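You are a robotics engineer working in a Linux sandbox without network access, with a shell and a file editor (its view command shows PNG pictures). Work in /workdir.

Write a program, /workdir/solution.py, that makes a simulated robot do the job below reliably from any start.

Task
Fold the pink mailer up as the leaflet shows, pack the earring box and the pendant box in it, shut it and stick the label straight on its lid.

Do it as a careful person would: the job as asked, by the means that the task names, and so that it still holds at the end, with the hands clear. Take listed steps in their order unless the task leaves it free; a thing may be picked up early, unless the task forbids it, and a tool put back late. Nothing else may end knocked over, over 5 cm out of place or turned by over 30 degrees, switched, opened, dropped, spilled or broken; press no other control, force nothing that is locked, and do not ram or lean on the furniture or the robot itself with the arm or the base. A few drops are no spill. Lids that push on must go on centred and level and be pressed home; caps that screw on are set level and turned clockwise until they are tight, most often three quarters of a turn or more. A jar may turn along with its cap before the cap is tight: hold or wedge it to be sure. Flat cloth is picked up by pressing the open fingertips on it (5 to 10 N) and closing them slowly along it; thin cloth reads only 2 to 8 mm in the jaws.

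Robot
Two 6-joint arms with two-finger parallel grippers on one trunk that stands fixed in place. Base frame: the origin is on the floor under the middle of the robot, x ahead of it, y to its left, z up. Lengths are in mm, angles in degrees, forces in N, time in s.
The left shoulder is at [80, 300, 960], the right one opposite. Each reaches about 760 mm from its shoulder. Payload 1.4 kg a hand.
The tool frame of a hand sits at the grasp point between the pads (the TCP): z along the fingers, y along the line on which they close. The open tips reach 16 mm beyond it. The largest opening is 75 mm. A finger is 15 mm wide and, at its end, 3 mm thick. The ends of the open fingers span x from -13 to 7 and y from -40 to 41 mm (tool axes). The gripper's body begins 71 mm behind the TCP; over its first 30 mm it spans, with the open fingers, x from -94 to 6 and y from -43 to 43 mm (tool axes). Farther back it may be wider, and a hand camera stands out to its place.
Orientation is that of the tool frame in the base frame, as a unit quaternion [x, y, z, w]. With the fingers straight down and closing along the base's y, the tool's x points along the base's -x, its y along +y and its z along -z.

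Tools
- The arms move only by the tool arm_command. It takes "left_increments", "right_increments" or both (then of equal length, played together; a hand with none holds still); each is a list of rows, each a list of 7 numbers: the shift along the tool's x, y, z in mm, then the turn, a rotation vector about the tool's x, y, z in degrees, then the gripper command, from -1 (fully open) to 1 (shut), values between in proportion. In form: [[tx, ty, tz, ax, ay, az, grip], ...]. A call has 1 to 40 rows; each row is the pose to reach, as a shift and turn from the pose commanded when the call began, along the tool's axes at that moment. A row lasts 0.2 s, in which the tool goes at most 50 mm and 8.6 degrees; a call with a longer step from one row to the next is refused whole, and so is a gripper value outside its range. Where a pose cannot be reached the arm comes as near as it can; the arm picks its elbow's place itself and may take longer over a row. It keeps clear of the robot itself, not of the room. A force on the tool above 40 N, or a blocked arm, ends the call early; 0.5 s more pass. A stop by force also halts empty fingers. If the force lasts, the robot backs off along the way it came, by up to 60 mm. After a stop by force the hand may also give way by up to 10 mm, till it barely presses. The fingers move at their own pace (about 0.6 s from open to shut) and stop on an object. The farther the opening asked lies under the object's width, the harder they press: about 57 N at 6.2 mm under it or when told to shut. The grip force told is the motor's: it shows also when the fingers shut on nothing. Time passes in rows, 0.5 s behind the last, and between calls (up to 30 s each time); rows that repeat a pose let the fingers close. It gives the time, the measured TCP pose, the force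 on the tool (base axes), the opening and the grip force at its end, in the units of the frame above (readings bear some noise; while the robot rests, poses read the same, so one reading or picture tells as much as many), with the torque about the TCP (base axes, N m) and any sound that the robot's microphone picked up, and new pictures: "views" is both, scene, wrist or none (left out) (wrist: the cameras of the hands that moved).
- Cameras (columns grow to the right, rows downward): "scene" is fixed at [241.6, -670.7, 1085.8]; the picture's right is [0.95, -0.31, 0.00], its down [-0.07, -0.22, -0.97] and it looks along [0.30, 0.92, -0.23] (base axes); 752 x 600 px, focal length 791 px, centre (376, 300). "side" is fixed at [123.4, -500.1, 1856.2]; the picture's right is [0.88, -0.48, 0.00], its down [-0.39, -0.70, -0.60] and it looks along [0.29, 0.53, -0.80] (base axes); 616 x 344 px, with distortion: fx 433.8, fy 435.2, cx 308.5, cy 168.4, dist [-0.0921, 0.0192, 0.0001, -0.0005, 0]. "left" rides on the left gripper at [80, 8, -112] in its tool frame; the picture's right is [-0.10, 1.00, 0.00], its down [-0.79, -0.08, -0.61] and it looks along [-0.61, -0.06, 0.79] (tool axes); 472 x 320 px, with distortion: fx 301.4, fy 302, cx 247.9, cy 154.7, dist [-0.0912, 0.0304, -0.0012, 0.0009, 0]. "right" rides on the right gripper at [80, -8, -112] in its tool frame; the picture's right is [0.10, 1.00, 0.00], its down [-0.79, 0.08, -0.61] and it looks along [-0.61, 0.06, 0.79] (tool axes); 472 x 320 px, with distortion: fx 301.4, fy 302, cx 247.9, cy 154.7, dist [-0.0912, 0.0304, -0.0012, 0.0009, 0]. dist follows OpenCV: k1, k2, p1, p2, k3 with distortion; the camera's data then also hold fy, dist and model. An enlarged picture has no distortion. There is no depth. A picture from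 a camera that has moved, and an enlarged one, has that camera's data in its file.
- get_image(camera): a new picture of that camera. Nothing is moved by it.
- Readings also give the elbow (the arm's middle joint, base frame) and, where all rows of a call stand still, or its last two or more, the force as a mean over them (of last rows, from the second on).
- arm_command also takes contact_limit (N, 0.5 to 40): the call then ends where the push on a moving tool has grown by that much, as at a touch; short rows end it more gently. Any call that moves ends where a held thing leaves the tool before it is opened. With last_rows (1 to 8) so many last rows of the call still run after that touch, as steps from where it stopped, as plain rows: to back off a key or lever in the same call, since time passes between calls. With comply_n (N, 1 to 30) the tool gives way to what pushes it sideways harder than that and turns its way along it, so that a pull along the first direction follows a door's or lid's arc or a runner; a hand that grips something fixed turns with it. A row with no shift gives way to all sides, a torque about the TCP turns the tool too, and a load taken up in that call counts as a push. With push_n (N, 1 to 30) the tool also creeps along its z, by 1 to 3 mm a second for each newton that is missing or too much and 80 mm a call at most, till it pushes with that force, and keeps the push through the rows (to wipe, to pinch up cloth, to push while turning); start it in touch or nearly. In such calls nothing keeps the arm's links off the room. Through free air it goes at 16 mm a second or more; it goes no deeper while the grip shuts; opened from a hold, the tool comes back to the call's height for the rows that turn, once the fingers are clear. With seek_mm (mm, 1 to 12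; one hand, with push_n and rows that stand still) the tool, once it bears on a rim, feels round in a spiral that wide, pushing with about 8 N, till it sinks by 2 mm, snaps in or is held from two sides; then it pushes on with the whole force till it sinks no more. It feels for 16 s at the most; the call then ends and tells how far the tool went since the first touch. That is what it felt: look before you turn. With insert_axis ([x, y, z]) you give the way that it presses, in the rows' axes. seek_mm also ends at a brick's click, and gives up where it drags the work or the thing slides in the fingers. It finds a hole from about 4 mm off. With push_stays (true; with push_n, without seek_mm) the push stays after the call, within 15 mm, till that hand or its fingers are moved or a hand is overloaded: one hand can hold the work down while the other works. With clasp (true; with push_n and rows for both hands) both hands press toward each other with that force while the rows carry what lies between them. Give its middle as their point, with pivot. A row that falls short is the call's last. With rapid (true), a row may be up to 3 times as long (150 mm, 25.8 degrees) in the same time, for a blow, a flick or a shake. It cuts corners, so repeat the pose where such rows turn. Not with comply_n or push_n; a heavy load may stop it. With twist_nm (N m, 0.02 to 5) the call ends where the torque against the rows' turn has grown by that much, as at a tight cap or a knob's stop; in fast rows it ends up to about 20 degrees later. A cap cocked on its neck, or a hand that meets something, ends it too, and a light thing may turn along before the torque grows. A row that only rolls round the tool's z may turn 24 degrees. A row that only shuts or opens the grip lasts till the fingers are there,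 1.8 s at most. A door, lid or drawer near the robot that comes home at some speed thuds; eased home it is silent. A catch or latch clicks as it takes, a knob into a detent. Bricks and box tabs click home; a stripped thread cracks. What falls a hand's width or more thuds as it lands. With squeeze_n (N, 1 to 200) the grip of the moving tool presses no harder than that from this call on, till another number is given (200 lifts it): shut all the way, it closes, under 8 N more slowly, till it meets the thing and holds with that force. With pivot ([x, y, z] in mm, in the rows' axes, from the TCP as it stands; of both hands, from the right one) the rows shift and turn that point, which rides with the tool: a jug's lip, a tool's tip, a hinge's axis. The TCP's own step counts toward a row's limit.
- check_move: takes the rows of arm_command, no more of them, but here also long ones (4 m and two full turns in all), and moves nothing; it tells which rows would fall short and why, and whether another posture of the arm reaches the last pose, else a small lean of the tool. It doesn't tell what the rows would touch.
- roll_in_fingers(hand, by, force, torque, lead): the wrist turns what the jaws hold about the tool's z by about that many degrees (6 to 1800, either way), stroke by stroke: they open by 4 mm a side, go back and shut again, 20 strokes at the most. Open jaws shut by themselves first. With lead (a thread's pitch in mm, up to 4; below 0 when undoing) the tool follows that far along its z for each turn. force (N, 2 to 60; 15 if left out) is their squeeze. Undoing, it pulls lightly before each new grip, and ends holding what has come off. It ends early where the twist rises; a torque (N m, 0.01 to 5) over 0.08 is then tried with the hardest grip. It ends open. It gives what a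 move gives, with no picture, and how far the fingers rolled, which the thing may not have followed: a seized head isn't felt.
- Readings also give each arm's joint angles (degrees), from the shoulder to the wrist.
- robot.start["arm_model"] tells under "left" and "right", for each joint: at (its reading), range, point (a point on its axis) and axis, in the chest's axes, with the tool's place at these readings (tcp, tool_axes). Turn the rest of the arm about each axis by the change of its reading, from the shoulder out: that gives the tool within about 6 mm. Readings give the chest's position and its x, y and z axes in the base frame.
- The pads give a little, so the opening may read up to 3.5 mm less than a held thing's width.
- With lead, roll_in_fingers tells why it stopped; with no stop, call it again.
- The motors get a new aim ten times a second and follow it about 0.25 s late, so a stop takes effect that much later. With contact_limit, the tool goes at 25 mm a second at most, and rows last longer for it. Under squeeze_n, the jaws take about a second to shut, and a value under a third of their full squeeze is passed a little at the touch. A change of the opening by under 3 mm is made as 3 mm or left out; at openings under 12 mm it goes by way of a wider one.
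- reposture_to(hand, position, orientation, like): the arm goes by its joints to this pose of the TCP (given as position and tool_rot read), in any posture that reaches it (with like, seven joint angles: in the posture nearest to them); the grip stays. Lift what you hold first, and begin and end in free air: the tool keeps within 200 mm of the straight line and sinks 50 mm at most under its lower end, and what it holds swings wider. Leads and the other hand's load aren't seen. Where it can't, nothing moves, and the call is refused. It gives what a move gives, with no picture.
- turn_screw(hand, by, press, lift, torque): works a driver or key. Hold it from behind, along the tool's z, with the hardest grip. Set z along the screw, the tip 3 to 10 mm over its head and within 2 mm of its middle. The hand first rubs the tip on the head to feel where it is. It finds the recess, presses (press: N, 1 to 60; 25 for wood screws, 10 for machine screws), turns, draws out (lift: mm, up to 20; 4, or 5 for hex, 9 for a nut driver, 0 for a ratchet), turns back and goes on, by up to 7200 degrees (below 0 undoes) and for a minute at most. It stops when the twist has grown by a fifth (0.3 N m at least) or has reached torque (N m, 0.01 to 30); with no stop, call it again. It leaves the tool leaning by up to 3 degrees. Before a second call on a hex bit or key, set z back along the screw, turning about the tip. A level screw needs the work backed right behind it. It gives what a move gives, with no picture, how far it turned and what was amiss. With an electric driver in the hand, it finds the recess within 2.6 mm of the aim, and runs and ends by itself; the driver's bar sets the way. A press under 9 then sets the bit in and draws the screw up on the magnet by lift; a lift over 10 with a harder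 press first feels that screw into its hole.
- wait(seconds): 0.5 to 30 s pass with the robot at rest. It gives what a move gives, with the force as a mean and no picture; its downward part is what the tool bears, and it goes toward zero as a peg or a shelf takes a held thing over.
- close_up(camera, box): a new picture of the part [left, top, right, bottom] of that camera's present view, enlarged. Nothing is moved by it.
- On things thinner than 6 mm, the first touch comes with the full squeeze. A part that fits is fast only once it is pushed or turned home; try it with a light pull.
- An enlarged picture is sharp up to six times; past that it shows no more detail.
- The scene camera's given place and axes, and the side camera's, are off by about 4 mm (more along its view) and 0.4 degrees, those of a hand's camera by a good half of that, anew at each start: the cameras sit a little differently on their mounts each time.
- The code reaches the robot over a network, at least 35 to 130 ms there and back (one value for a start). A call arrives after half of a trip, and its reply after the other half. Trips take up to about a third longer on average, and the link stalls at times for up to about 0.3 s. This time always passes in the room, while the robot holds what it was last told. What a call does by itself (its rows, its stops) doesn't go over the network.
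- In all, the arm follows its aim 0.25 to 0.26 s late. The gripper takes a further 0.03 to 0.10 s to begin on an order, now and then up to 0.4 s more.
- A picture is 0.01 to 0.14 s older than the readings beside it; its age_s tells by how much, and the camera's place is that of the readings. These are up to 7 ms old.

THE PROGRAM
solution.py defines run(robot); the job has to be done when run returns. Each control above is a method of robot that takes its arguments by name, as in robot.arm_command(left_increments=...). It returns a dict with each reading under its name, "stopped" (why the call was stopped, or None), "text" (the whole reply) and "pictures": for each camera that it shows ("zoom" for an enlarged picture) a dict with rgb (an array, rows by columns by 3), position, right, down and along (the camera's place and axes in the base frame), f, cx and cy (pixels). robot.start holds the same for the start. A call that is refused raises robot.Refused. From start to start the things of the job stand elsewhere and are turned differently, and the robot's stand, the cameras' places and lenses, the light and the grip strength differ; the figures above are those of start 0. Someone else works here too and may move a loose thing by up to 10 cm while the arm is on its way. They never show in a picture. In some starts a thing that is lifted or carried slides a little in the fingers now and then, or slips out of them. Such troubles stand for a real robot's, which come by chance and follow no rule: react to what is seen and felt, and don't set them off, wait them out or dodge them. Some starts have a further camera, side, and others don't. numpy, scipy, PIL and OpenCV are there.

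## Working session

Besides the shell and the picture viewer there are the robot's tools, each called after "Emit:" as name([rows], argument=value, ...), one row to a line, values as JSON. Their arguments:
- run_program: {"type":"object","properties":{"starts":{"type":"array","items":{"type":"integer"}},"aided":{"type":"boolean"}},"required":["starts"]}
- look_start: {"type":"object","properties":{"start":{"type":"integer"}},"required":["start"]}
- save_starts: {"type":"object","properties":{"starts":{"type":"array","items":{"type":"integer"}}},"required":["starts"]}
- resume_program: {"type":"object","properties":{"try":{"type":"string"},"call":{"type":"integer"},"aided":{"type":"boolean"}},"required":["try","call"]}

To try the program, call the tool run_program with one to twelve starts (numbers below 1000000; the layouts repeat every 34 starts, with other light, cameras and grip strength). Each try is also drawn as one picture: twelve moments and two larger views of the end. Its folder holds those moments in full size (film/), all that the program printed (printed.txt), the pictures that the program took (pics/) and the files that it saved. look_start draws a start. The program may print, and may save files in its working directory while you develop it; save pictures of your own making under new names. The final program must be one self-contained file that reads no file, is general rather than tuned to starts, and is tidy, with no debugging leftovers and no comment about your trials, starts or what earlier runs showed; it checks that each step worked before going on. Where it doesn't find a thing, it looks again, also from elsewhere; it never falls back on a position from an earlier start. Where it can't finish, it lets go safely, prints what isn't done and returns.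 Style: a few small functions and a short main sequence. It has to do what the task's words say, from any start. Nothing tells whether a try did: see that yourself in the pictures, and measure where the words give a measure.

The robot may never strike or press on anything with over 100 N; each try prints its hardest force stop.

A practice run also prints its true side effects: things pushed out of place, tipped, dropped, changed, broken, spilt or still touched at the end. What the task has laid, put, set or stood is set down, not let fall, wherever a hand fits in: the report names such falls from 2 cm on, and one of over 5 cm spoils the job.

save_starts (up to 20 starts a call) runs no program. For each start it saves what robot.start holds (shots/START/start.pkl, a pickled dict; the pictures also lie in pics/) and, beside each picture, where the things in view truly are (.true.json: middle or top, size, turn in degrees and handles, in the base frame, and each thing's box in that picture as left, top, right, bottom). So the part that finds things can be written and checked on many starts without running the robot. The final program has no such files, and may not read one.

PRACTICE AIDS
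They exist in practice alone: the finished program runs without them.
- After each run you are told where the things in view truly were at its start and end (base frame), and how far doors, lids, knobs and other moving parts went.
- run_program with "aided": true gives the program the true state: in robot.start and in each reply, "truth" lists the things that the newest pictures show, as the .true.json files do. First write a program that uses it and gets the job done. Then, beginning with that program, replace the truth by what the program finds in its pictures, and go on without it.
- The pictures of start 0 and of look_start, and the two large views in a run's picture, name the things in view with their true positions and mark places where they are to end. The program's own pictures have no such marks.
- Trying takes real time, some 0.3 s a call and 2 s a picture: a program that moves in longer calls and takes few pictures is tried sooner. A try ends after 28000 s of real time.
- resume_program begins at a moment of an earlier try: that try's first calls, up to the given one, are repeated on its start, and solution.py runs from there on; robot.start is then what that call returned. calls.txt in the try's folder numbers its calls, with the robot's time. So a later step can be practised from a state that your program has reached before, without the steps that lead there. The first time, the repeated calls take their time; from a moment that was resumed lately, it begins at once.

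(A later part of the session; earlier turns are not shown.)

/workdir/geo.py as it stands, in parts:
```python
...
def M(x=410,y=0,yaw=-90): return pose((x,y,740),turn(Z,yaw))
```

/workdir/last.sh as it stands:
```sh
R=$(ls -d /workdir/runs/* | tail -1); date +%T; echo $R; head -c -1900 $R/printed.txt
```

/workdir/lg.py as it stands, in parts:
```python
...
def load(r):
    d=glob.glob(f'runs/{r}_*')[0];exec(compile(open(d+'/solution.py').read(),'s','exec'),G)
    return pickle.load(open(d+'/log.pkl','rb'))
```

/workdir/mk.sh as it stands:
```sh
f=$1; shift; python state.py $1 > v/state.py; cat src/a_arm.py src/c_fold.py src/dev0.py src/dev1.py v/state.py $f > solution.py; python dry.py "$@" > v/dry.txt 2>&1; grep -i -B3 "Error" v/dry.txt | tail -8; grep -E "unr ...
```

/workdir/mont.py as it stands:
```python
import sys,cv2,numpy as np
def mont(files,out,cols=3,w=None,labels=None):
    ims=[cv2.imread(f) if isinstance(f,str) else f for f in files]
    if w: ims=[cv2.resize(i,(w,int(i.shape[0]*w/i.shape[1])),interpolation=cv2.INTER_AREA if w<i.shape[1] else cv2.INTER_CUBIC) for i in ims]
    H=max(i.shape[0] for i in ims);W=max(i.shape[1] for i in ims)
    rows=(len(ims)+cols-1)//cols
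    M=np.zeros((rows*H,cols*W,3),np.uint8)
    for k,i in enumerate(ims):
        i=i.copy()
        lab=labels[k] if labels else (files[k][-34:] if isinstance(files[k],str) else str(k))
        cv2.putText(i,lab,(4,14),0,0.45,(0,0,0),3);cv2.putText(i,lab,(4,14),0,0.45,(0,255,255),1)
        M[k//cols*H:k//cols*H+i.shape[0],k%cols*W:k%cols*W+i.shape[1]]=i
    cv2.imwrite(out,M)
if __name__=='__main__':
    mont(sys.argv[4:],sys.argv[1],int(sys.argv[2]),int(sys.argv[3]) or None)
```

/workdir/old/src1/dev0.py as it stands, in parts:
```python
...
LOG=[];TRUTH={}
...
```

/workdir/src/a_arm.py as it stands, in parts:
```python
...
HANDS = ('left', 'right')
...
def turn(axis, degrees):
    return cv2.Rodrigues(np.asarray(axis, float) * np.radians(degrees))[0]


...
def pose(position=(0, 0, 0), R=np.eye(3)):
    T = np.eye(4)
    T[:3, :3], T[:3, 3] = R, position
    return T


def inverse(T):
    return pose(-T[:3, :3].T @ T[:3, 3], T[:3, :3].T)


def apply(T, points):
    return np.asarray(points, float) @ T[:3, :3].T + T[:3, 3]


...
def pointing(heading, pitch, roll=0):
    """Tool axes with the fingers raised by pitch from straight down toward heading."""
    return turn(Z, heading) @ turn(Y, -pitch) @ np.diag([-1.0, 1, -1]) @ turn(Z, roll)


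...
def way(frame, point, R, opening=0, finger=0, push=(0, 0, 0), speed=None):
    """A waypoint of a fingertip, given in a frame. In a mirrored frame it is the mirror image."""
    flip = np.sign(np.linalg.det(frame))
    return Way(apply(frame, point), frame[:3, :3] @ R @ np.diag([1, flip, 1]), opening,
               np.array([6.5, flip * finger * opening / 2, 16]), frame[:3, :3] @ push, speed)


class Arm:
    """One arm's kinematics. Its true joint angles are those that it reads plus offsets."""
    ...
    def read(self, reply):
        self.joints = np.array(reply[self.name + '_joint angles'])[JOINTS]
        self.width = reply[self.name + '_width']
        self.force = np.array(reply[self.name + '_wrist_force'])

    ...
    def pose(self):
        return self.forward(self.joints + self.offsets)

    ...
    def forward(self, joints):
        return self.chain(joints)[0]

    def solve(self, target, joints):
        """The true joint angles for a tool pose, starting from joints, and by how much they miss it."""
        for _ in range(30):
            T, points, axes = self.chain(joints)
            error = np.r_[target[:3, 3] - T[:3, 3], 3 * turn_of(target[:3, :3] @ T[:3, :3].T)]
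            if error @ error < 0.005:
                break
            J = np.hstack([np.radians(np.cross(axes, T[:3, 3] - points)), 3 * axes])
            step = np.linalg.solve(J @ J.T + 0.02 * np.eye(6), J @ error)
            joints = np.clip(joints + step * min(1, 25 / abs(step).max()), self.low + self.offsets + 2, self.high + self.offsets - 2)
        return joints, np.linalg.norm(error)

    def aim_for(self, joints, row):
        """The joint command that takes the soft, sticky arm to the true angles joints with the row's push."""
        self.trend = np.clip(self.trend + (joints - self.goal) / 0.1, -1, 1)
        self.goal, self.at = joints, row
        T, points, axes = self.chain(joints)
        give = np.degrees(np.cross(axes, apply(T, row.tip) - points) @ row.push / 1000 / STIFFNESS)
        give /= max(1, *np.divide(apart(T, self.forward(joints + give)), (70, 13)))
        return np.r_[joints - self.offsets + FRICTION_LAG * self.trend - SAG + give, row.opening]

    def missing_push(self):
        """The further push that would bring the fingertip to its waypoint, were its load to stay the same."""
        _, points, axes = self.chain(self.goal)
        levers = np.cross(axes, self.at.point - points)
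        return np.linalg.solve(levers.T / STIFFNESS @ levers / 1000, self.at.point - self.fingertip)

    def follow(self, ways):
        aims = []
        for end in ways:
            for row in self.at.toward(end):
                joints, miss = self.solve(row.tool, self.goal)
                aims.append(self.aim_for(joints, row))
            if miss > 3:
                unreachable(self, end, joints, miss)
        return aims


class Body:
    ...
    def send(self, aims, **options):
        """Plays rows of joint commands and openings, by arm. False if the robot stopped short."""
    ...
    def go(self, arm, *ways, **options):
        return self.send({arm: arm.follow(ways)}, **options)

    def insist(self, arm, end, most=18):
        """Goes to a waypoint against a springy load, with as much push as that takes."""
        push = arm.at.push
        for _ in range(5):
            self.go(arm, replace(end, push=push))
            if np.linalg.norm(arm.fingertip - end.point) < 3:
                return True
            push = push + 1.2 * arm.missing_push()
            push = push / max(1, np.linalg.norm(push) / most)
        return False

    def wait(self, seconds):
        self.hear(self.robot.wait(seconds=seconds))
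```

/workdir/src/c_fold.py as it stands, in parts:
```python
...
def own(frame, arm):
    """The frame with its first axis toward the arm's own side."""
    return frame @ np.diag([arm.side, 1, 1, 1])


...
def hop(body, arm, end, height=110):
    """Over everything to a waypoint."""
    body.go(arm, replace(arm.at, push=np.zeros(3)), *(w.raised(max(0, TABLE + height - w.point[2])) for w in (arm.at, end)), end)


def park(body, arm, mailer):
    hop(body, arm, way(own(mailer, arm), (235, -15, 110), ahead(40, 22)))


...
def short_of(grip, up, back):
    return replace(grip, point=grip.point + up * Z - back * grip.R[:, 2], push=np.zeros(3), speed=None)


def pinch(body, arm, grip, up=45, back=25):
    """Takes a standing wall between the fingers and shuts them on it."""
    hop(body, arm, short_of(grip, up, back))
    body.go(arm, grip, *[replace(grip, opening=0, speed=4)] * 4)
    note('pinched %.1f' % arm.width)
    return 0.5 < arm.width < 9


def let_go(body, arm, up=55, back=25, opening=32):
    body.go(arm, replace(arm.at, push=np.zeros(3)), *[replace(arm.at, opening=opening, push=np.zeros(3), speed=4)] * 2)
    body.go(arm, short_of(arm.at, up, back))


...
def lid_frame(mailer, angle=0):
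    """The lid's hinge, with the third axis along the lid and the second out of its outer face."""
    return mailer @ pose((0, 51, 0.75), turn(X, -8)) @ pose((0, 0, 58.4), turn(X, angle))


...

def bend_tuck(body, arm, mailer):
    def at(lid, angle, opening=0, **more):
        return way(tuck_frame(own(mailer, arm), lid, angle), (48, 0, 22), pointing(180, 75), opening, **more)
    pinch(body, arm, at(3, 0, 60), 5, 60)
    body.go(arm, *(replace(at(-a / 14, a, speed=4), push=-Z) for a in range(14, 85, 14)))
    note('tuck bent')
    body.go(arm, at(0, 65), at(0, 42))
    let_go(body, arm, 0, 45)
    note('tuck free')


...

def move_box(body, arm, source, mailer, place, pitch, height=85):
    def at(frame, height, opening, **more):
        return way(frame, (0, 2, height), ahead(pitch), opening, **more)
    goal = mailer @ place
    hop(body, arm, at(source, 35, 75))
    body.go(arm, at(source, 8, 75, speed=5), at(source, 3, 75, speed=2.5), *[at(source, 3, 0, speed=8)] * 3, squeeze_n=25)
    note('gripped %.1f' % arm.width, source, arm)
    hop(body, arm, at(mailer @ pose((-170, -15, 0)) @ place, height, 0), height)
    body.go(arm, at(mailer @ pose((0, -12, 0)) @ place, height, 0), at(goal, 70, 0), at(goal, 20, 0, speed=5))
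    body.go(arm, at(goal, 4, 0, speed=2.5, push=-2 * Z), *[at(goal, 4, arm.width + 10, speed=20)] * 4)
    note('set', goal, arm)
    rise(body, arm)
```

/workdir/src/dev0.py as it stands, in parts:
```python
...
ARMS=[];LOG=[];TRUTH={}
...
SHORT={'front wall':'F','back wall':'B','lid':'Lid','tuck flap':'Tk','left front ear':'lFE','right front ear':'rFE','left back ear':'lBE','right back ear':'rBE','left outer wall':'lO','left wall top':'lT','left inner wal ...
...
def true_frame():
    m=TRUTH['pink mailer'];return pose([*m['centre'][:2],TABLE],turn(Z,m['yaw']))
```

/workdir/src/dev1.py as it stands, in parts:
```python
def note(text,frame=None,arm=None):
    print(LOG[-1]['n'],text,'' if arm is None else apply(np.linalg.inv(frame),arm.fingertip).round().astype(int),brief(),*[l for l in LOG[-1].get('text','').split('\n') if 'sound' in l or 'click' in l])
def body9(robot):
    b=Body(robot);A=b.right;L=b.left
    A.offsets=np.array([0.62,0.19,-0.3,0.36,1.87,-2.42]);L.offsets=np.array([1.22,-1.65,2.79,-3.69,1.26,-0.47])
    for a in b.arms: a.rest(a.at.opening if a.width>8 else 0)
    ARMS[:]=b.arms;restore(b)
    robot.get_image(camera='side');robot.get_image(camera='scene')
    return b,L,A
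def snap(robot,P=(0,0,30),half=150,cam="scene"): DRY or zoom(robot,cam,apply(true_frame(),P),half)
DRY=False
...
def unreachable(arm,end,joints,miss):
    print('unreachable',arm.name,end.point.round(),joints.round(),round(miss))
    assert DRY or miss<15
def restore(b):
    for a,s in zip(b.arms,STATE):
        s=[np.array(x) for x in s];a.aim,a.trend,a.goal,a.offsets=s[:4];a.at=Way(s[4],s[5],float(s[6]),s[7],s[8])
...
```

```bash
cd /workdir && cat state.py && python - <<'E'
s=open('src/dev1.py').read()
s=s.replace("    ARMS[:]=b.arms;restore(b)\n","    ARMS[:]=b.arms;restore(b)\n    for n in SHORT: TRUTH.setdefault(n,{'now':88,'name':n})\n")
open('src/dev1.py','w').write(s)
E
sh mk.sh e13.py 052:177
```

```text
import sys,pickle,glob
s=[]
if ':' in sys.argv[1]:
    r,k=sys.argv[1].split(':');s=pickle.load(open(glob.glob(f'runs/{r}_*/log.pkl')[0],'rb'));s=[l for l in s if l['n']==int(k)][0].get('state',[])
print('STATE=',s,';CALL0=',sys.argv[1].split(':')[1] if ':' in sys.argv[1] else 0)
TIGHT r:main528 armsCmd 35
TIGHT l:main532 armsCmd 29
TIGHT l:main533 armsCmd 32
TIGHT l:main534/rise armsCmd 34
TIGHT r:main534/park/hop armsCmd 35
TIGHT l:main534/park/hop platCmd 21
```

Emit:
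resume_program(try="052_start9", call=177, aided=true)

```text
start 9: the program ran to its end; ended at 610 s after 68 calls; force stops 0; side effects: none; picture: runs/055_start9/film.png
truly, at the start (base frame, mm): pink mailer middle [398.0, 17.0, 741.0], turned -76.0 degrees; earring box middle [448.0, 272.0, 749.0], turned 8.0 degrees; pink mailer inside top [402.0, 18.0, 742.0], turned -76.0 degrees; pendant box middle [369.0, 354.0, 749.0], turned 118.0 degrees; label middle [578.0, -217.0, 802.0], turned -81.0 degrees; black clay slug middle [435.0, -420.0, 747.0], turned -90.0 degrees; white clay slug middle [435.0, -485.0, 747.0], turned -90.0 degrees; pink mailer left inner wall middle [355.0, 183.0, 741.0], turned to -0.0 degrees (shut 90.0, open 0.0); pink mailer left front ear middle [297.0, 95.0, 741.0], turned to -0.0 degrees (shut 90.0, open 0.0); pink mailer left wall top middle [363.0, 154.0, 741.0], turned to -0.0 degrees (shut 90.0, open 0.0); pink mailer left outer wall middle [370.0, 124.0, 741.0], turned to -0.0 degrees (shut 90.0, open 0.0); purple clay slug middle [505.0, -425.0, 747.0], turned -90.0 degrees; pink clay slug middle [505.0, -490.0, 747.0], turned -90.0 degrees; pink mailer left back ear middle [449.0, 134.0, 741.0], turned to 0.0 degrees (shut 90.0, open 0.0); pink mailer front wall middle [321.0, -3.0, 741.0], turned to 0.0 degrees (shut 90.0, open 0.0); daisy clay bead middle [435.0, 370.0, 748.0], turned -90.0 degrees
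truly, at the end (base frame, mm): pink mailer middle [370.0, -9.0, 741.0], turned -82.0 degrees; earring box middle [366.0, 32.0, 751.0], turned -83.0 degrees; pendant box middle [370.0, -26.0, 751.0], turned 96.0 degrees; label middle [578.0, -217.0, 802.0], turned -81.0 degrees; pink mailer right wall top middle [380.0, -87.0, 799.0], turned to 81.8 degrees (shut 90.0, open 0.0); pink mailer right lid wing middle [384.0, -80.0, 811.0], turned to 90.9 degrees (shut 90.0, open 0.0); pink mailer left wall top middle [359.0, 69.0, 799.0], turned to 82.9 degrees (shut 90.0, open 0.0); pink mailer left lid wing middle [364.0, 62.0, 811.0], turned to 91.8 degrees (shut 90.0, open 0.0); pink mailer right outer wall middle [381.0, -90.0, 770.0], turned to 89.6 degrees (shut 90.0, open 0.0); pink mailer right back ear middle [413.0, -83.0, 771.0], turned to 89.9 degrees (shut 90.0, open 0.0); pink mailer left outer wall middle [359.0, 71.0, 770.0], turned to 89.6 degrees (shut 90.0, open 0.0); pink mailer left inner wall middle [359.0, 66.0, 771.0], turned to 96.3 degrees (shut 90.0, open 0.0); black clay slug middle [435.0, -420.0, 747.0], turned -90.0 degrees; label stand middle [580.0, -217.0, 771.0], turned -81.0 degrees; daisy clay bead middle [435.0, 370.0, 748.0], turned -90.0 degrees; purple clay slug middle [505.0, -425.0, 747.0], turned -90.0 degrees
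truly, parts that move: pink mailer left inner wall turns from 90 (shut) to 0 (open) degrees: -0 at the start, -0 to 96.4 on the way, 96.3 at the end; pink mailer left front ear turns from 90 (shut) to 0 (open) degrees: -0 at the start, -0 to -0 on the way, -0 at the end; pink mailer left wall top turns from 90 (shut) to 0 (open) degrees: -0 at the start, -0 to 82.9 on the way, 82.9 at the end; pink mailer left outer wall turns from 90 (shut) to 0 (open) degrees: -0 at the start, -0 to 89.6 on the way, 89.6 at the end; pink mailer left back ear turns from 90 (shut) to 0 (open) degrees: 0 at the start, 0 to 0 on the way, 0 at the end; pink mailer front wall turns from 90 (shut) to 0 (open) degrees: 0 at the start, 0 to 91.4 on the way, 90.2 at the end; pink mailer lid turns from 90 (shut) to 0 (open) degrees: 75.4 at the start, 62.2 to 99.4 on the way, 62.2 at the end; pink mailer tuck flap turns from 90 (shut) to 0 (open) degrees: -0.5 at the start, -32.6 to 54.6 on the way, -4.7 at the end
183 held[-4  8] [ -4  -4 -31] M380,-9,741,-83,0 F89 B88 Lid84 lFE88 rFE88 lBE88 rBE88 lO88 lT83 lI96 rO90 rT82 rI88 lW92 rW91
185 (-55, 61)[0. 0. 0.][-4  9] [-2 -6  7] Lid87
187 (-92, 61)[0. 0. 0.][-4  9] [-2 -7 45] Lid88
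192 (-91, 50)[ 2. -0. -1.][-4  9] [ 0 -8 48] Tk15
194 (-85, 40)[ 2. -0. -1.][-4  9] [ 0 -5 50] F90 Lid87 Tk32
200 (-73, 34)[-1.  4. -3.][-4  8] [-3 -2 41] F91 Tk52
207 (-65, 43)[ -7.   8. -13.][-3  5] [-2  0 21] B91 Lid88 Tk48 lO90
213 (-54, 60)[ 0.  2. -0.][-4  6] [3 1 3] M380,-9,741,-82,0 B83 Lid93 Tk30
218 (-47, 78)[ 1. -2. -0.][-3  6] [0 5 6] Lid88 Tk29 rBE90
222 (-37, 85)[-1.  2. -1.][-3  6] [ 1  8 -5] 
226 (-39, 72)[ 2. -1.  2.][-4  6] [ 2  1 -3] Lid91
232 (-41, 60)[-1.  1. -5.][-4  7] [-2  0 -2] Lid95 Tk18
235 off[-4  5] [ -1  41 -32] M379,-8,741,-82,0 Lid89 Tk23
237 shut[-3  6] [10  2 -8] B82 Lid99 Tk-33
239 left[-4  5] [ 0 44 -5] M379,-9,741,-82,0 F90 Lid91 Tk-5
242 end[ 8 82] [233   4  -9] M370,-9,741,-82,0 B83 Lid62
244 end[ 6 83] [235   3  -9]
```

```bash
cd /workdir && . ./last.sh; python mont.py v/m.png 2 700 $R/pics/*zoom.png; python - <<'E'
import pickle,numpy as np
L=pickle.load(open('/workdir/runs/055_start9/log.pkl','rb'))
for l in L:
    if 'left_wrist_force' in l and 183<l['n']<216: print(l['n'],l['left_wrist_force'],l['right_wrist_force'],np.round(l['state'][0][8],1))
E
```

```text
09:04:45
/workdir/runs/055_start9
184 [3.2, -2.0, -1.8] [0.8, -0.8, 17.3] [0. 0. 0.]
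186 [2.5, -2.3, -1.6] [1.7, 0.3, 16.8] [0. 0. 0.]
188 [0.9, 0.5, 2.6] [2.0, -0.3, 16.8] [0. 0. 0.]
189 [0.7, 0.7, 3.5] [0.7, -0.1, 16.6] [-1.   1.3  0.4]
190 [-0.1, 0.8, 3.0] [1.5, 0.1, 15.7] [-1.3  1.7  0.2]
191 [-0.4, 0.4, 4.7] [1.4, -1.3, 15.8] [-0.5  1.5 -0.8]
193 [0.8, -0.7, 3.9] [1.0, -1.5, 15.8] [-0.5  1.5 -0.8]
195 [-0.5, -0.3, 3.5] [1.3, 0.2, 16.7] [-0.5  1.5 -0.8]
196 [-2.7, 1.0, 3.9] [1.3, -0.5, 16.8] [ 3.9 -1.7 -3.3]
197 [-2.6, 1.8, 4.4] [1.0, -0.3, 15.8] [ 5.8 -3.3 -4.9]
198 [-1.5, 0.3, 3.2] [1.5, -0.6, 16.1] [ 4.8 -2.1 -3.9]
199 [-2.8, -0.5, 3.7] [0.6, -0.4, 16.7] [ 3.8 -0.9 -2.9]
202 [-1.5, -2.1, -1.2] [0.9, -0.5, 16.5] [ 3.8 -0.9 -2.9]
203 [-3.4, -1.2, 1.3] [0.7, 0.0, 15.9] [ 5.4 -2.4 -6. ]
204 [-4.5, -0.8, 1.0] [2.8, 0.3, 16.2] [ 6.5 -3.6 -8.4]
205 [-4.0, -0.3, 3.8] [0.3, -0.4, 16.5] [  7.5  -4.8 -10.7]
206 [-3.9, -0.3, 5.4] [0.4, -0.6, 16.3] [  8.5  -5.7 -12.6]
208 [-5.0, 0.0, -1.2] [0.3, 0.0, 16.0] [  8.5  -5.7 -12.6]
209 [-3.6, -1.1, -2.3] [0.4, -1.5, 16.2] [ 3.2  1.2 -1.6]
210 [-2.9, -0.7, -2.3] [2.0, -1.5, 15.6] [2.4 2.5 1. ]
211 [-1.5, 0.0, -3.1] [-0.3, -1.1, 14.3] [2.8 2.3 1.5]
212 [-0.3, 0.8, -2.2] [-1.5, 0.0, 15.5] [ 1.8  0.3 -0.3]
215 [-1.3, -0.4, -2.3] [-0.8, -0.1, 15.9] [ 1.8  0.3 -0.3]
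```

View /workdir/v/m.png

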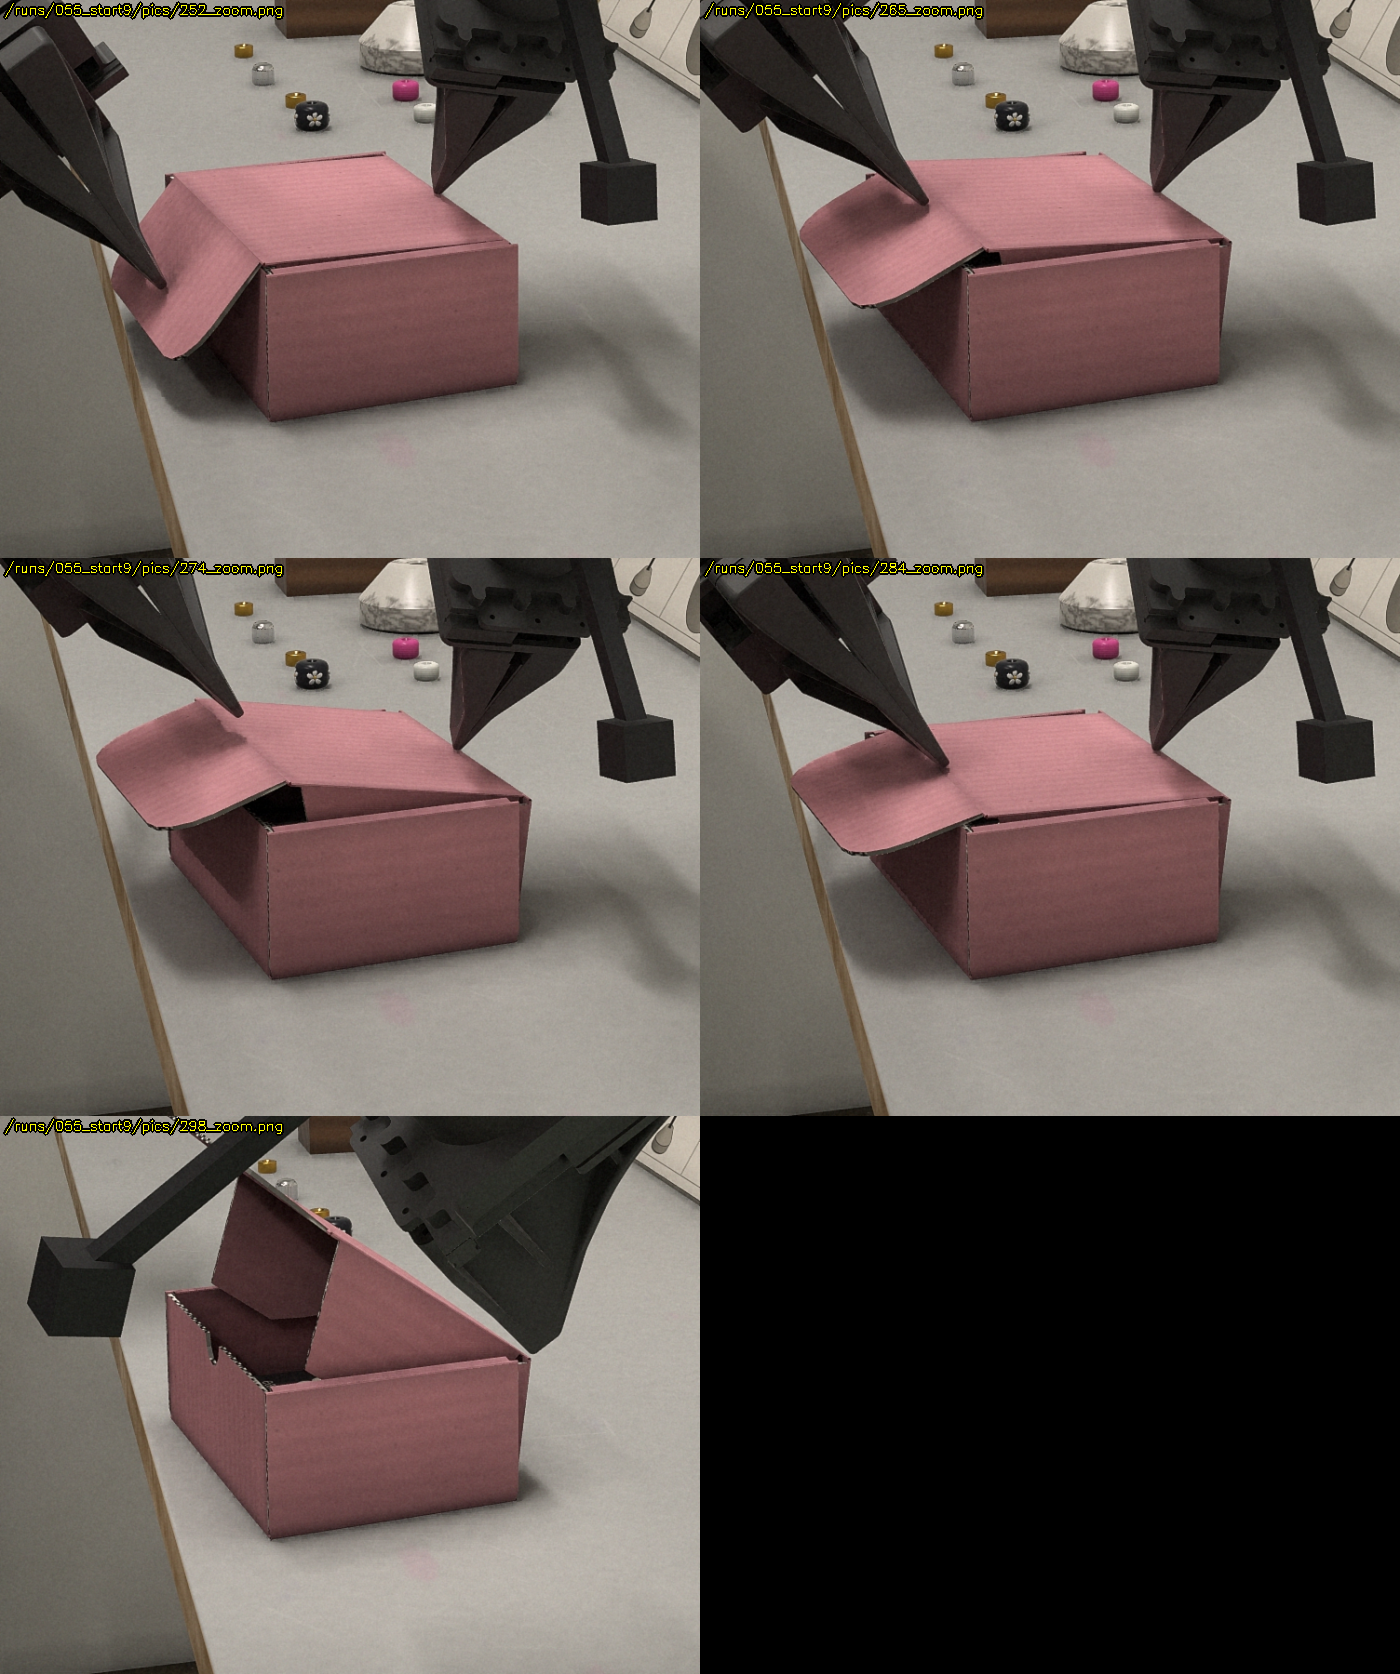

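```bash
cd /workdir && for r in 049 050 051; do echo == $r; cut -c1-150 runs/${r}_*/printed.txt; done; cat e11.py; cat geo.py | head -40; cat shape.py
```

```text
== 049
169 tucked [ -5 -31 158] M367,-1,741,-84,0 F89 B91 Lid23 Tk54 rFE89 lT83 lI97 rT82 rI97 lW92 rW92
171 braced [-1 56 24] lBE90 rBE90 lO90
172 down [ -3 -42 132] Lid44 Tk43
173 down [ -4 -42 113] M375,-1,741,-86,0 Lid57 Tk38
174 down [ -5 -38  96] M386,1,741,-86,0 Lid68
175 down [ -4 -42  80] M387,1,741,-86,0 Lid77
176 down [ -5 -45  64] Lid87
177 off [ -3 -13 118] M386,0,743,-85,2 B83 Lid62 rBE89 lI96
178 shut [  5 -28  60] M384,-2,741,-84,0 F91 B86 Lid93 rFE90 lBE89 rO90
180 left [  0 -23 111] M384,0,741,-84,0 B83 Lid67 Tk10
185 end  M386,-49,741,-74,0 Tk11
== 050
168 hop [-1 30 32] M382,-2,741,-84,0 B83 Tk38 lBE90 rBE90 lO90 lT82 lI97 rO90 rT82 lW92 rW92
170 (0, 40) [-1  6 38] F89
171 (7, 43) [ 0  2 42] M381,-1,741,-84,0 Lid5
172 (14, 45) [-1  2 40] M370,-2,741,-86,0 Lid7 Tk41
174 (21, 47) [-1  2 38] B86 Lid8 Tk45
175 (28, 49) [-1  2 37] B89 Lid10 Tk52 lBE89 rBE89
176 (35, 50) [-2  2 32] B91 Lid15 Tk54 lBE90 rBE90 lT83
177 (42, 52) [-2  3 28] Lid24
== 051
162 pinched 1.4  M377,-5,741,-83,0 F90 B83 rFE89 lBE90 lO90 lT82 lI97 rT82 lW92 rW91
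164 pinched 1.1  Tk2
165 bent  M379,-4,741,-82,0 F89 B82 Lid-16 Tk96 rT81
166 fwd  M377,-5,743,-84,2 F91 B91 Lid8 Tk56
172 free  M378,-5,741,-83,0 Tk48 rFE90 rBE90 rO90 rI98
173 hop [-1  3 51] B83
174 (5, 50, 83) [ 0  2 48] F90 Lid7 Tk56
175 (20, 54, 87) [ -2 -61  69] B82 Tk48 lT83
176 (35, 58, 91) [   0 -104   66] 
177 (48, 62, 91) [   0 -134   55] 
179 braced [ -36 -112   42] M356,-49,741,-90,0 Lid2
180 (52, 75, 90) [  -3 -137   44] 
181 (53, 88, 86) [  -1 -139   28] M356,-50,741,-90,0
182 (54, 102, 83) [   0 -135   15] 
183 (60, 103, 83) [   0 -142    8] B83
184 (67, 103, 83) [   1 -152   -1] 
186 off  
187 shut  M355,-50,741,-90,0 F88 rFE89
188 left  
189 unbraced  M354,-50,741,-89,0
191 end  lFE89
194 end  
def main(robot):
    b,L,A=body9(robot);S=lambda a:own(true_frame(),a);M=true_frame
    shut_lid(b,A,L,M());park(b,A,M());park(b,L,M());snap(robot);b.wait(10);robot.get_image(camera='side');note('end')
import pickle,numpy as np,shape,itertools
exec(open('src/a_arm.py').read()+open('src/c_fold.py').read())
np.set_printoptions(precision=1,suppress=True,linewidth=200)
st=pickle.load(open('shots/9/start.pkl','rb'));L,A=Arm('left',st),Arm('right',st)
def put(a,w):
    q,miss=a.solve(w.tool,np.array([35*a.side,35,85,65,90,0.]))
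    a.goal=q;a.trend*=0;r=a.aim_for(q,w)
    return dict(q=q,miss=miss,S=[shape.spheres(a,j,w.opening) for j in(q,r[:6])],margin=min((q-a.low).min(),(a.high-q).min()))
def gaps(p,q): return [shape.gap(p['S'][i],q['S'][i]) for i in(0,1)]
def room(p): return min(shape.platform(S[:-24]) for S in p['S']),(p['S'][0][shape.NF:,2]-p['S'][0][shape.NF:,3]).min()-740
def M(x=410,y=0,yaw=-90): return pose((x,y,740),turn(Z,yaw))
import numpy as np,cv2
from scipy.spatial import cKDTree
def seg(a,b,r,step=12):
    n=int(np.linalg.norm(np.subtract(a,b))/step)+2
    return np.c_[np.linspace(a,b,n),np.full(n,r)]
def hand(w):
    S=[]
    for s in(1,-1):
        for z,x0,t in((14,-5,3),(5,-13,5),(-11,-29,7),(-28,-45,13),(-42,-65,19),(-56,-96,24)):
            S.append(seg((6.5-t/2,s*(w/2+t/2),z),(x0+t/2,s*(w/2+t/2),z),t/2,8))
    global NF;NF=sum(map(len,S))
    for y in(-31,-10,10,31): S.append(seg((-6,y,-77),(-86,y,-77),12))
    S+=[seg((-44,0,-100),(-44,0,-175),30),seg((0,0,-124),(85,0,-124),7),[[90,0,-122,14]]]
    return np.vstack(S)
def spheres(arm,q,w):
    T,P,A=arm.chain(q);H=hand(w);H[:,:3]=H[:,:3]@T[:3,:3].T+T[:3,3]
    c=T[:3,:3]@(-44,0,-166)+T[:3,3];d=A[4]*np.sign(A[4]@(P[4]-c))
    return np.vstack([H,seg(c,c+d*76,33),seg(c+d*60,P[3],30),seg(P[3]-A[3]*15,P[3]+A[3]*15,30),seg(P[3],P[2],30),seg(P[2],P[1],32)])
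def gap(a,b):
    D=np.linalg.norm(a[:,None,:3]-b[:,:3],axis=2)-a[:,None,3]-b[:,3];return D.min()
def platform(a):
    d=np.c_[a[:,0]-162,a[:,2]-860];return (np.linalg.norm(np.maximum(d,0),axis=1)+np.minimum(d.max(1),0)-a[:,3]).min()
if __name__=='__main__':
    from lg import *;from rect import proj
    L=load('019');l=[l for l in L if 'zoom' in l.get('pictures',{})][1];ims=[]
    for p,r in((L[0]['pictures']['side'],L[0]),(dict(L[0]['pictures']['scene'],rgb=cv2.imread(sorted(glob.glob('runs/019*/film/*'))[11])[...,::-1]),L[-2])):
        im=p['rgb'][...,::-1].copy();print(im.shape)
        for h,o in(('right',[0.62,0.19,-0.3,0.36,1.87,-2.42]),('left',[1.22,-1.65,2.79,-3.69,1.26,-0.47])):
            a=G['Arm'](h,L[0]);a.read(r);S=spheres(a,a.joints+o,a.width)
            for s,u in zip(S[::2],proj(p,S[::2,:3])):
                z=(s[:3]-p['position'])@p['along']
                if z>50 and abs(u).max()<3000: cv2.circle(im,tuple(u.astype(int)),int(s[3]*p['f']/z),(0,255,0) if h=='right' else (0,0,255))
        ims.append(cv2.resize(im,(600,im.shape[0]*600//im.shape[1])))
    cv2.imwrite('v/a.jpg',np.vstack(ims))
```

```bash
cd /workdir && cat > tucksim.py <<'E'
import numpy as np,itertools
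R=np.radians
def geom(B,a,t,r):
    h=np.stack([51+58.4*np.cos(R(B)),.75+58.4*np.sin(R(B))],-1);e=R(B+a);k=h+99.6*np.stack([np.cos(e),np.sin(e)],-1)
    e=e+R(t);d=np.stack([np.cos(e),np.sin(e)],-1);return h,k,d,np.stack([-d[...,1],d[...,0]],-1),k+d*np.asarray(r)[...,None]
def law(x,rest,peak): return np.clip(x-rest,-99,13+.45*(np.maximum(peak,x)-13))
def nominal(a,t,r,a0,t0,k=6.5):
    h,kk,d,n,p=geom(83,a,t,r);Mt=k*law(t,t0,100);Ml=k*law(a,a0,48)
    A=np.array([[-(p-kk)[1],(p-kk)[0]],[-(p-h)[1],(p-h)[0]]]);return p,np.linalg.solve(A,[Mt,Ml])
cr=lambda a,b:a[...,0]*b[...,1]-a[...,1]*b[...,0]
def sim(path,N=400,err=3,t0n=55,a0n=25,show=False,seed=0):
    g=np.random.default_rng(seed);mu=g.uniform(.6,.8,N);k=6.5*g.uniform(.75,1.3,N);t0=t0n+g.normal(0,4,N);a0=a0n+g.normal(0,3,N);E=g.normal(0,err,(N,2));E2=g.normal(0,err*.7,(N,2))
    B=np.full(N,83.);a=a0.copy();t=t0.copy();K=np.array([.25,.4]);W=[nominal(*w,a0n,t0n) for w in path];C=np.array([p+f/K for p,f in W])
    if show:
        for w,(p,f) in zip(path,W): print(w,p.round(),f.round(1))
    C=np.vstack([C[0]+(0,25),C]);r=np.full(N,np.nan);lost=np.zeros(N,bool);inn=np.zeros(N,bool);clear=np.full(N,np.nan);pk=t*0+100;pa=a*0+48
    S=np.concatenate([np.linspace(i,i+1,int(np.linalg.norm(C[i+1]-C[i])*25)) for i in range(len(C)-1)])
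    for s in S:
        i=min(int(s),len(C)-2);c=C[i]+(s-i)*(C[i+1]-C[i])+E+E2*s/len(C)
        h,kk,d,n,_=geom(B,a,t,np.zeros(N));touch=((c-kk)*n).sum(1)>0;r=np.where(touch&~np.isnan(r),r,((c-kk)*d).sum(1))
        F=K*(c-kk-d*r[:,None]);Fn=(F*n).sum(1);Ft=(F*d).sum(1);r=r+np.sign(Ft)*np.maximum(abs(Ft)-mu*np.maximum(Fn,0),0)/.45
        F=K*(c-kk-d*r[:,None])*touch[:,None];lost|=touch&(r>53)&np.isnan(clear);p=kk+d*r[:,None]
        t+=.2*(cr(p-kk,F)/k-law(t,t0,pk))/3;a+=.02*(cr(p-h,F)/k-law(a,a0,pa));B=np.clip(B+.005*(cr(p-(51,0),F)/k-28),83,91);pk=np.maximum(pk,t)
        tip=kk+54*d;new=np.isnan(clear)&(tip[:,1]<59);clear[new]=tip[new,0]+49.5
    ok=~lost&(clear>1)&(tip[:,1]<53)
    if show: print('lost',lost.mean(),'clear',np.nanpercentile(clear,[2,10,50,90]).round(),'tipz',np.percentile(tip[:,1],[2,50,98]).round(),'r',np.percentile(r,[2,50,98]).round(),'peak',np.percentile(pk,[50,98]).round(),'fz',np.percentile(p[:,1],[2,50,98]).round())
    return ok.mean()
if __name__=='__main__':
  for t0 in(48,55,60):
    for r in(34,40):
      for nm,P in(('A',((25,0),(38,7),(50,18),(54,32))),('B',((25,0),(36,8),(44,20),(48,34))),('C',((25,0),(40,6),(55,14),(60,28)))):
        path=[(a,t0+x,r) for a,x in P]+[(P[-1][0]+2,110,r),(66,112,r),(78,108,r)]
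        print(t0,r,nm,sim(path,t0n=t0,show=t0==55 and nm=='A'))
E
python tucksim.py
```

```text
48 34 A 0.92
48 34 B 0.925
48 34 C 0.8775
48 40 A 0.9325
48 40 B 0.9475
48 40 C 0.8775
(25, 55, 34) [ -5. 163.] [-0. -0.]
(38, 62, 34) [-27. 142.] [ 0.3 -1.3]
(50, 73, 34) [-40. 117.] [ 2.  -2.8]
(54, 87, 34) [-39. 103.] [ 4.6 -4. ]
(56, 110, 34) [-29.  92.] [ 9.  -5.8]
(66, 112, 34) [-33.  76.] [10.3 -4.7]
(78, 108, 34) [-37.  57.] [10.1 -2.7]
lost 0.0025 clear [ 2.  5. 14. 20.] tipz [24. 38. 52.] r [25. 34. 44.] peak [112. 122.] fz [48. 57. 67.]
55 34 A 0.97
55 34 B 0.98
55 34 C 0.9125
(25, 55, 40) [-11. 165.] [-0. -0.]
(38, 62, 40) [-33. 142.] [ 0.2 -1.1]
(50, 73, 40) [-46. 114.] [ 1.7 -2.4]
(54, 87, 40) [-43.  99.] [ 3.9 -3.4]
(56, 110, 40) [-31.  87.] [ 7.8 -4.7]
(66, 112, 40) [-34.  71.] [ 8.8 -3.7]
(78, 108, 40) [-37.  51.] [ 8.6 -2.2]
lost 0.0325 clear [ 4.  6. 13. 19.] tipz [24. 38. 52.] r [31. 40. 50.] peak [112. 121.] fz [43. 51. 61.]
55 40 A 0.955
55 40 B 0.9625
55 40 C 0.9075
60 34 A 0.9725
60 34 B 0.9825
60 34 C 0.9275
60 40 A 0.96
60 40 B 0.965
60 40 C 0.9175
```

```bash
cd /workdir && python - <<'E'
s=open('src/a_arm.py').read()
a=s.index('    def missing_push');b=s.index('    def follow');s=s[:a]+s[b:]
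a=s.index('    def insist');b=s.index('    def wait');s=s[:a]+'''    def go_braced(self, arm, brace, axis, *ways):
        """As go, while the other arm meets the push along the axis from where it stands."""
        aims = {arm: [], brace: []}
        for aim in arm.follow(ways):
            aims[arm].append(aim)
            aims[brace].append(brace.aim_for(brace.goal, replace(brace.at, push=-axis * max(0, arm.at.push @ axis - 0.7))))
        return self.send(aims)

'''+s[b:]
s=s.replace('''        aims = []
        for end in ways:''','''        for end in ways:''').replace("aims.append(self.aim_for(joints, row))","yield self.aim_for(joints, row)").replace('''joints, miss)
        return aims
''','''joints, miss)
''').replace("self.send({arm: arm.follow(ways)}","self.send({arm: list(arm.follow(ways))}")
open('src/a_arm.py','w').write(s)
s=open('src/c_fold.py').read()
a=s.index('def bend_tuck');b=s.index('def move_box')
s=s[:a]+'''def behind(arm, mailer, u, v, z, **more):
    return way(own(mailer, arm), (u, v, z), turn(X, -28) @ pointing(180, 45), **more)


def bend_tuck(body, arm, brace, mailer):
    def at(angle, force=0, opening=0):
        lid = lid_frame(own(mailer, arm), 25)
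        grip = way(lid @ pose((0, 0, 99.6), turn(X, angle)), (48, 0, 34), pointing(180, 85), opening, speed=5)
        return replace(grip, push=lid[:3, :3] @ (0, force, -0.5 * force))
    pinch(body, arm, at(0, 0, 60), 5, 60)
    body.go_braced(arm, brace, mailer[:3, 1], *(at(a, 0.6 + a / 35) for a in range(13, 105, 13)))
    note('tuck bent')
    body.wait(12)
    body.go_braced(arm, brace, mailer[:3, 1], at(88, 2), at(72, 1), at(56))
    let_go(body, arm, 0, 45, 24)
    note('tuck free')


def tuck_in(body, arm, brace, mailer):
    def at(v, z, lean, inward=0, down=0, speed=4):
        return way(own(mailer, arm), (0, v, z), turn(X, lean) @ pointing(180, 45), push=(0, inward, -down), speed=speed)
    hop(body, arm, at(-6, 180, 12, speed=None), 185)
    for step in ((-8, 164, 12), (-28, 145, 14, 0.3, 1.3), (-37, 124, 18, 2, 3), (-36, 110, 24, 4.3, 4), (-29, 98, 30, 7.5, 5.5),
                 (-37, 74, 35, 8.5, 4), (-41, 56, 35, 8.5, 3)):
        body.go_braced(arm, brace, mailer[:3, 1], at(*step))
        n(step[:2], arm, brace)
    body.go_braced(arm, brace, mailer[:3, 1], at(-48, 64, 35), at(-56, 85, 30), at(-52, 125, 20, speed=None), at(-15, 120, 15, speed=None))
    n('off', arm, brace)
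    body.go(arm, at(-18, 90, 15), at(-22, 59, 15, 0, 8))
    n('shut', arm, brace)


'''+s[b:]
open('src/c_fold.py','w').write(s)
E
cat > e14.py <<'E'
def main(robot):
    global n
    b,L,A=body9(robot);S=lambda a:own(true_frame(),a);M=true_frame
    def n(t,arm,brace):
        if DRY: return
        robot.get_image(camera='side');l=LOG[-1];l['truth']=list(TRUTH.values())
        T=S(arm)@pose((0,51,.75),turn(X,TRUTH['back wall']['now']-90))@pose((0,0,58.4),turn(X,TRUTH['lid']['now']))
        note(str(t)+str(apply(inverse(M()),brace.fingertip).round().astype(int)),T@pose((0,0,99.6),turn(X,TRUTH['tuck flap']['now'])),arm)
    m=M()
    hop(b,L,behind(L,m,130,90,60));b.go(L,behind(L,m,0,85,40),behind(L,m,0,61,38,speed=4));n('braced',A,L)
    bend_tuck(b,A,L,m);snap(robot,(0,0,70),200)
    tuck_in(b,A,L,M());b.wait(10)
    b.go(L,behind(L,m,0,85,45),behind(L,m,130,90,100));park(b,L,M());park(b,A,M());n('end',A,L);b.wait(20);n('end',A,L);snap(robot)
E
sed -n 164,166p runs/052_start9/calls.txt; sh mk.sh e14.py 052:165
```

```text
164 489.4 s arm_command
165 495.0 s arm_command
166 495.1 s get_image
unreachable right [ 413. -110.  936.] [   2.   36.   93.   86.    6. -118.] 77
unreachable right [ 413. -110.  936.] [   2.   36.   93.   86.    6. -118.] 77
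unreachable right [383. -54. 899.] [ 12.  39. 148. -86.   9. -87.] 25
unreachable right [383. -54. 891.] [ 12.  47. 148. -86.   9. -95.] 77
unreachable right [384. -54. 883.] [  12.   55.  147.  -86.    9. -102.] 126
unreachable right [388. -53. 876.] [  12.   62.  146.  -86.    8. -109.] 170
unreachable right [384. -54. 885.] [  12.   53.  148.  -86.    9. -101.] 116
unreachable right [383. -54. 894.] [ 12.  43. 148. -86.   9. -91.] 53
unreachable right [387. -99. 905.] [   3.   22.  142.  -17.    6. -118.] 41
unreachable right [387. -99. 905.] [   3.   22.  142.  -17.    6. -118.] 41
unreachable right [387. -99. 925.] [   3.   18.  141.  -12.    6. -118.] 41
TIGHT r:main509/bend_tuck/pinch/hop joint -0
TIGHT r:main509/bend_tuck/pinch joint -0
TIGHT r:main509/bend_tuck/go_braced table 2 joint 2
TIGHT r:main509/bend_tuck/let_go joint -0
TIGHT r:main510/tuck_in/hop joint -0
TIGHT r:main510/tuck_in/go_braced armsCmd 28
TIGHT l:main510/tuck_in/go_braced armsCmd 28
```

```bash
cd /workdir && cat > g1.py <<'E'
from geo import *
def chain(a,W):
    q=np.array([20*a.side,35,85,40,60 if a.side>0 else 120,-60.*a.side]);m=99
    for w in W:
        q,miss=a.solve(w.tool,q);m=min(m,(q-a.low).min(),(a.high-q).min(),abs(q[4])-12,168-abs(q[4]),-miss if miss>1 else 99)
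    return m
for x in(400,450):
  for y in(0,70,140):
    for yaw in(-90,-105,-120):
      m=M(x,y,yaw);o=[]
      for p in(70,85,100):
        lid=lid_frame(own(m,A),25);W=[way(lid@pose((0,0,99.6),turn(X,a)),(48,0,34),pointing(180,p)) for a in(52,26,0,26,52,78,104)];W.insert(3,short_of(W[2],5,60))
        o.append(round(chain(A,W)))
      print(x,y,yaw,'crease',o,'brace',round(chain(L,[behind(L,m,0,85,40)])),'stroke',round(chain(A,[way(own(m,A),(0,v,z),turn(X,l)@pointing(180,45)) for v,z,l in((-6,180,12),(-30,98,30),(-41,56,35))])))
E
python g1.py
```

```text
400 0 -90 crease [-407, -170, -338] brace -127 stroke 30
400 0 -105 crease [-552, -302, -187] brace -501 stroke 33
400 0 -120 crease [-552, -374, -210] brace -482 stroke 42
400 70 -90 crease [-361, -133, -166] brace -56 stroke 43
400 70 -105 crease [-383, -239, -130] brace -466 stroke 48
400 70 -120 crease [-345, -279, -166] brace -464 stroke 51
400 140 -90 crease [-209, -83, -84] brace -27 stroke 49
400 140 -105 crease [-225, -130, -89] brace -452 stroke 52
400 140 -120 crease [-162, -126, -121] brace -454 stroke 48
450 0 -90 crease [-331, -105, -296] brace -241 stroke 39
450 0 -105 crease [-385, -187, -152] brace -490 stroke 42
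450 0 -120 crease [-394, -300, -148] brace -471 stroke 49
450 70 -90 crease [-224, -72, -146] brace -194 stroke 50
450 70 -105 crease [-295, -135, -96] brace -473 stroke 56
450 70 -120 crease [-260, -176, -119] brace -460 stroke 56
450 140 -90 crease [-130, -35, -62] brace -169 stroke 35
450 140 -105 crease [-149, -73, -55] brace -472 stroke 40
450 140 -120 crease [-122, -82, -80] brace -452 stroke 40
```

```bash
cd /workdir && python - <<'E'
from geo import *
np.set_printoptions(precision=3)
for s in(9,3,20):
  st=pickle.load(open(f'shots/{s}/start.pkl','rb'));print(st['chest position'],np.array(st['chest axes']).ravel())
  for h in HANDS:
    a=Arm(h,st);T,P,Ax=a.chain(np.array([0,0,90,90,90,0.]))
    if s==9 and h=='right': print(T,P,Ax,a.low,a.high,st['arm_model'][h]['range'],sep='\n')
    print(T[:3,3],P[:,[0,2]].ravel().round(1),a.pose[:3,3]-st[h+'_position'])
E
```

```text
[0.1, 0.0, 960.0] [1. 0. 0. 0. 1. 0. 0. 0. 1.]
[ 281.112  299.999 1043.674] [  60.1  919.1   80.1  960.    80.  1224.   325.1 1284.   364.6 1210.   325.1 1174.7] [0.269 0.233 0.15 ]
[[  -1.      -0.      -0.     281.043]
 [  -0.       1.      -0.    -299.985]
 [   0.      -0.      -1.    1043.716]
 [   0.       0.       0.       1.   ]]
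[[  60.1   -300.     919.1  ]
 [  80.103 -300.023  960.   ]
 [  80.119 -300.019 1223.967]
 [ 325.095 -300.026 1284.006]
 [ 364.626 -300.014 1209.978]
 [ 325.083 -299.959 1174.694]]
[[ 0.  0.  1.]
 [ 0.  1.  0.]
 [ 0.  1. -0.]
 [ 0.  1.  0.]
 [-1.  0.  0.]
 [-0. -0. -1.]]
[-148.  -88.   33.  -88.    2. -118.]
[173. 118. 175.  88. 178. 118.]
[[-148.0, 173.0], [-88.0, 118.0], [0.0, 0.0], [2.0, 175.0], [-88.0, 88.0], [2.0, 178.0], [-118.0, 118.0]]
[ 281.043 -299.985 1043.716] [  60.1  919.1   80.1  960.    80.1 1224.   325.1 1284.   364.6 1210.   325.1 1174.7] [ 0.013 -0.218  0.011]
[-0.1, 0.0, 959.9] [ 1. -0.  0.  0.  1.  0.  0.  0.  1.]
[ 280.981  300.007 1043.585] [  59.9  919.    80.   959.9   79.9 1223.8  324.9 1283.8  364.5 1209.9  324.9 1174.5] [-0.445 -0.019 -0.132]
[ 280.946 -299.994 1043.624] [  59.9  919.    79.9  959.9   79.9 1223.9  324.9 1284.   364.4 1210.   324.9 1174.6] [-0.338  0.043 -0.045]
[0.0, -0.0, 960.0] [ 1. -0.  0.  0.  1.  0.  0.  0.  1.]
[ 281.034  300.04  1043.771] [  60.   919.1   80.   960.    80.  1224.   325.1 1284.   364.4 1210.1  325.  1174.7] [-0.037 -0.139 -0.242]
[ 281.039 -300.006 1043.724] [  60.   919.1   80.   960.    80.  1224.   325.  1284.   364.5 1210.   325.  1174.7] [ 0.021 -0.008  0.232]
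```

```bash
cd /workdir && python - <<'E'
s=open('src/a_arm.py').read()
a=s.index('    def solve');b=s.index('    def aim_for')
s=s[:a]+'''    def solve(self, target):
        """The true joint angles for a tool pose, and how many degrees they keep from their limits."""
        x, y, z = apply(target, WRIST) - self.points[0]
        heading = np.degrees(np.arctan2(y, x))
        R = turn(Z, -heading) @ target[:3, :3] * (-1, 1, -1)
        pitch, side, roll = np.arctan2(R[0, 2], R[2, 2]), np.arcsin(R[1, 2]), -np.arctan2(R[1, 0], R[1, 1])
        span = complex(z, np.hypot(x, y)) - SHOULDER + WRIST_LINK * np.exp(1j * pitch)
        bend = np.arccos(np.clip((abs(span) ** 2 - UPPER_ARM ** 2 - abs(FOREARM) ** 2) / (2 * UPPER_ARM * abs(FOREARM)), -1, 1))
        shoulder = np.angle(span / (UPPER_ARM + abs(FOREARM) * np.exp(1j * bend)))
        elbow = bend + np.angle(FOREARM)
        joints = np.degrees([0, shoulder, elbow, pitch - shoulder - elbow, side, roll]) + (heading, 0, 0, 180, 90, 0)
        return joints, min((joints - self.offsets - self.low).min(), (self.high + self.offsets - joints).min())

'''+s[b:]
s=s.replace("joints, miss = self.solve(row.tool, self.goal)","joints, room = self.solve(row.tool)\n                if room < 1:\n                    unreachable(self, row, joints, room)").replace('''            if miss > 3:
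                unreachable(self, end, joints, miss)
''','')
s=s.replace("SAG = ","WRIST = np.array([-44.05, 0, -166.3])\nSHOULDER, UPPER_ARM, FOREARM, WRIST_LINK = 40.9 + 20j, 264, 245 + 60j, 74\nSAG = ")
open('src/a_arm.py','w').write(s)
s=open('src/dev1.py').read().replace("assert DRY or miss<15","assert DRY or miss>-2");open('src/dev1.py','w').write(s)
s=open('geo.py').read().replace("a.solve(w.tool,np.array([35*a.side,35,85,65,90,0.]))","a.solve(w.tool)");open('geo.py','w').write(s)
s=open('g1.py').read()
a=s.index('def chain');b=s.index('for x in');s=s[:a]+'''def chain(a,W): return min(a.solve(w.tool)[1] for w in W)
q=np.array([20,35,85,-40,40,-70.]);print(A.solve(A.forward(q)))
'''+s[b:];open('g1.py','w').write(s.replace('(-90,-105,-120)','(-70,-90,-110)'))
E
python g1.py
```

```text
(array([ 20.,  35.,  85., -40.,  40., -70.]), np.float64(38.00250311168459))
400 0 -70 crease [-59, -61, -89] brace 39 stroke 33
400 0 -90 crease [-50, -31, -94] brace -19 stroke 30
400 0 -110 crease [-53, -42, -42] brace -19 stroke 36
400 70 -70 crease [-38, -38, -114] brace 37 stroke 43
400 70 -90 crease [-38, -22, -43] brace -19 stroke 43
400 70 -110 crease [-40, -30, -28] brace -19 stroke 51
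400 140 -70 crease [-24, -6, -125] brace 34 stroke 37
400 140 -90 crease [-26, -13, -19] brace -8 stroke 49
400 140 -110 crease [-26, -18, -18] brace -24 stroke 52
450 0 -70 crease [-52, -67, -108] brace 12 stroke 38
450 0 -90 crease [-39, -21, -104] brace -19 stroke 39
450 0 -110 crease [-42, -29, -32] brace -19 stroke 43
450 70 -70 crease [-31, -51, -130] brace 16 stroke 36
450 70 -90 crease [-29, -13, -39] brace -19 stroke 51
450 70 -110 crease [-31, -21, -20] brace -20 stroke 58
450 140 -70 crease [-17, 0, -142] brace 12 stroke 16
450 140 -90 crease [-19, -4, -16] brace -19 stroke 35
450 140 -110 crease [-20, -11, -11] brace -25 stroke 40
```

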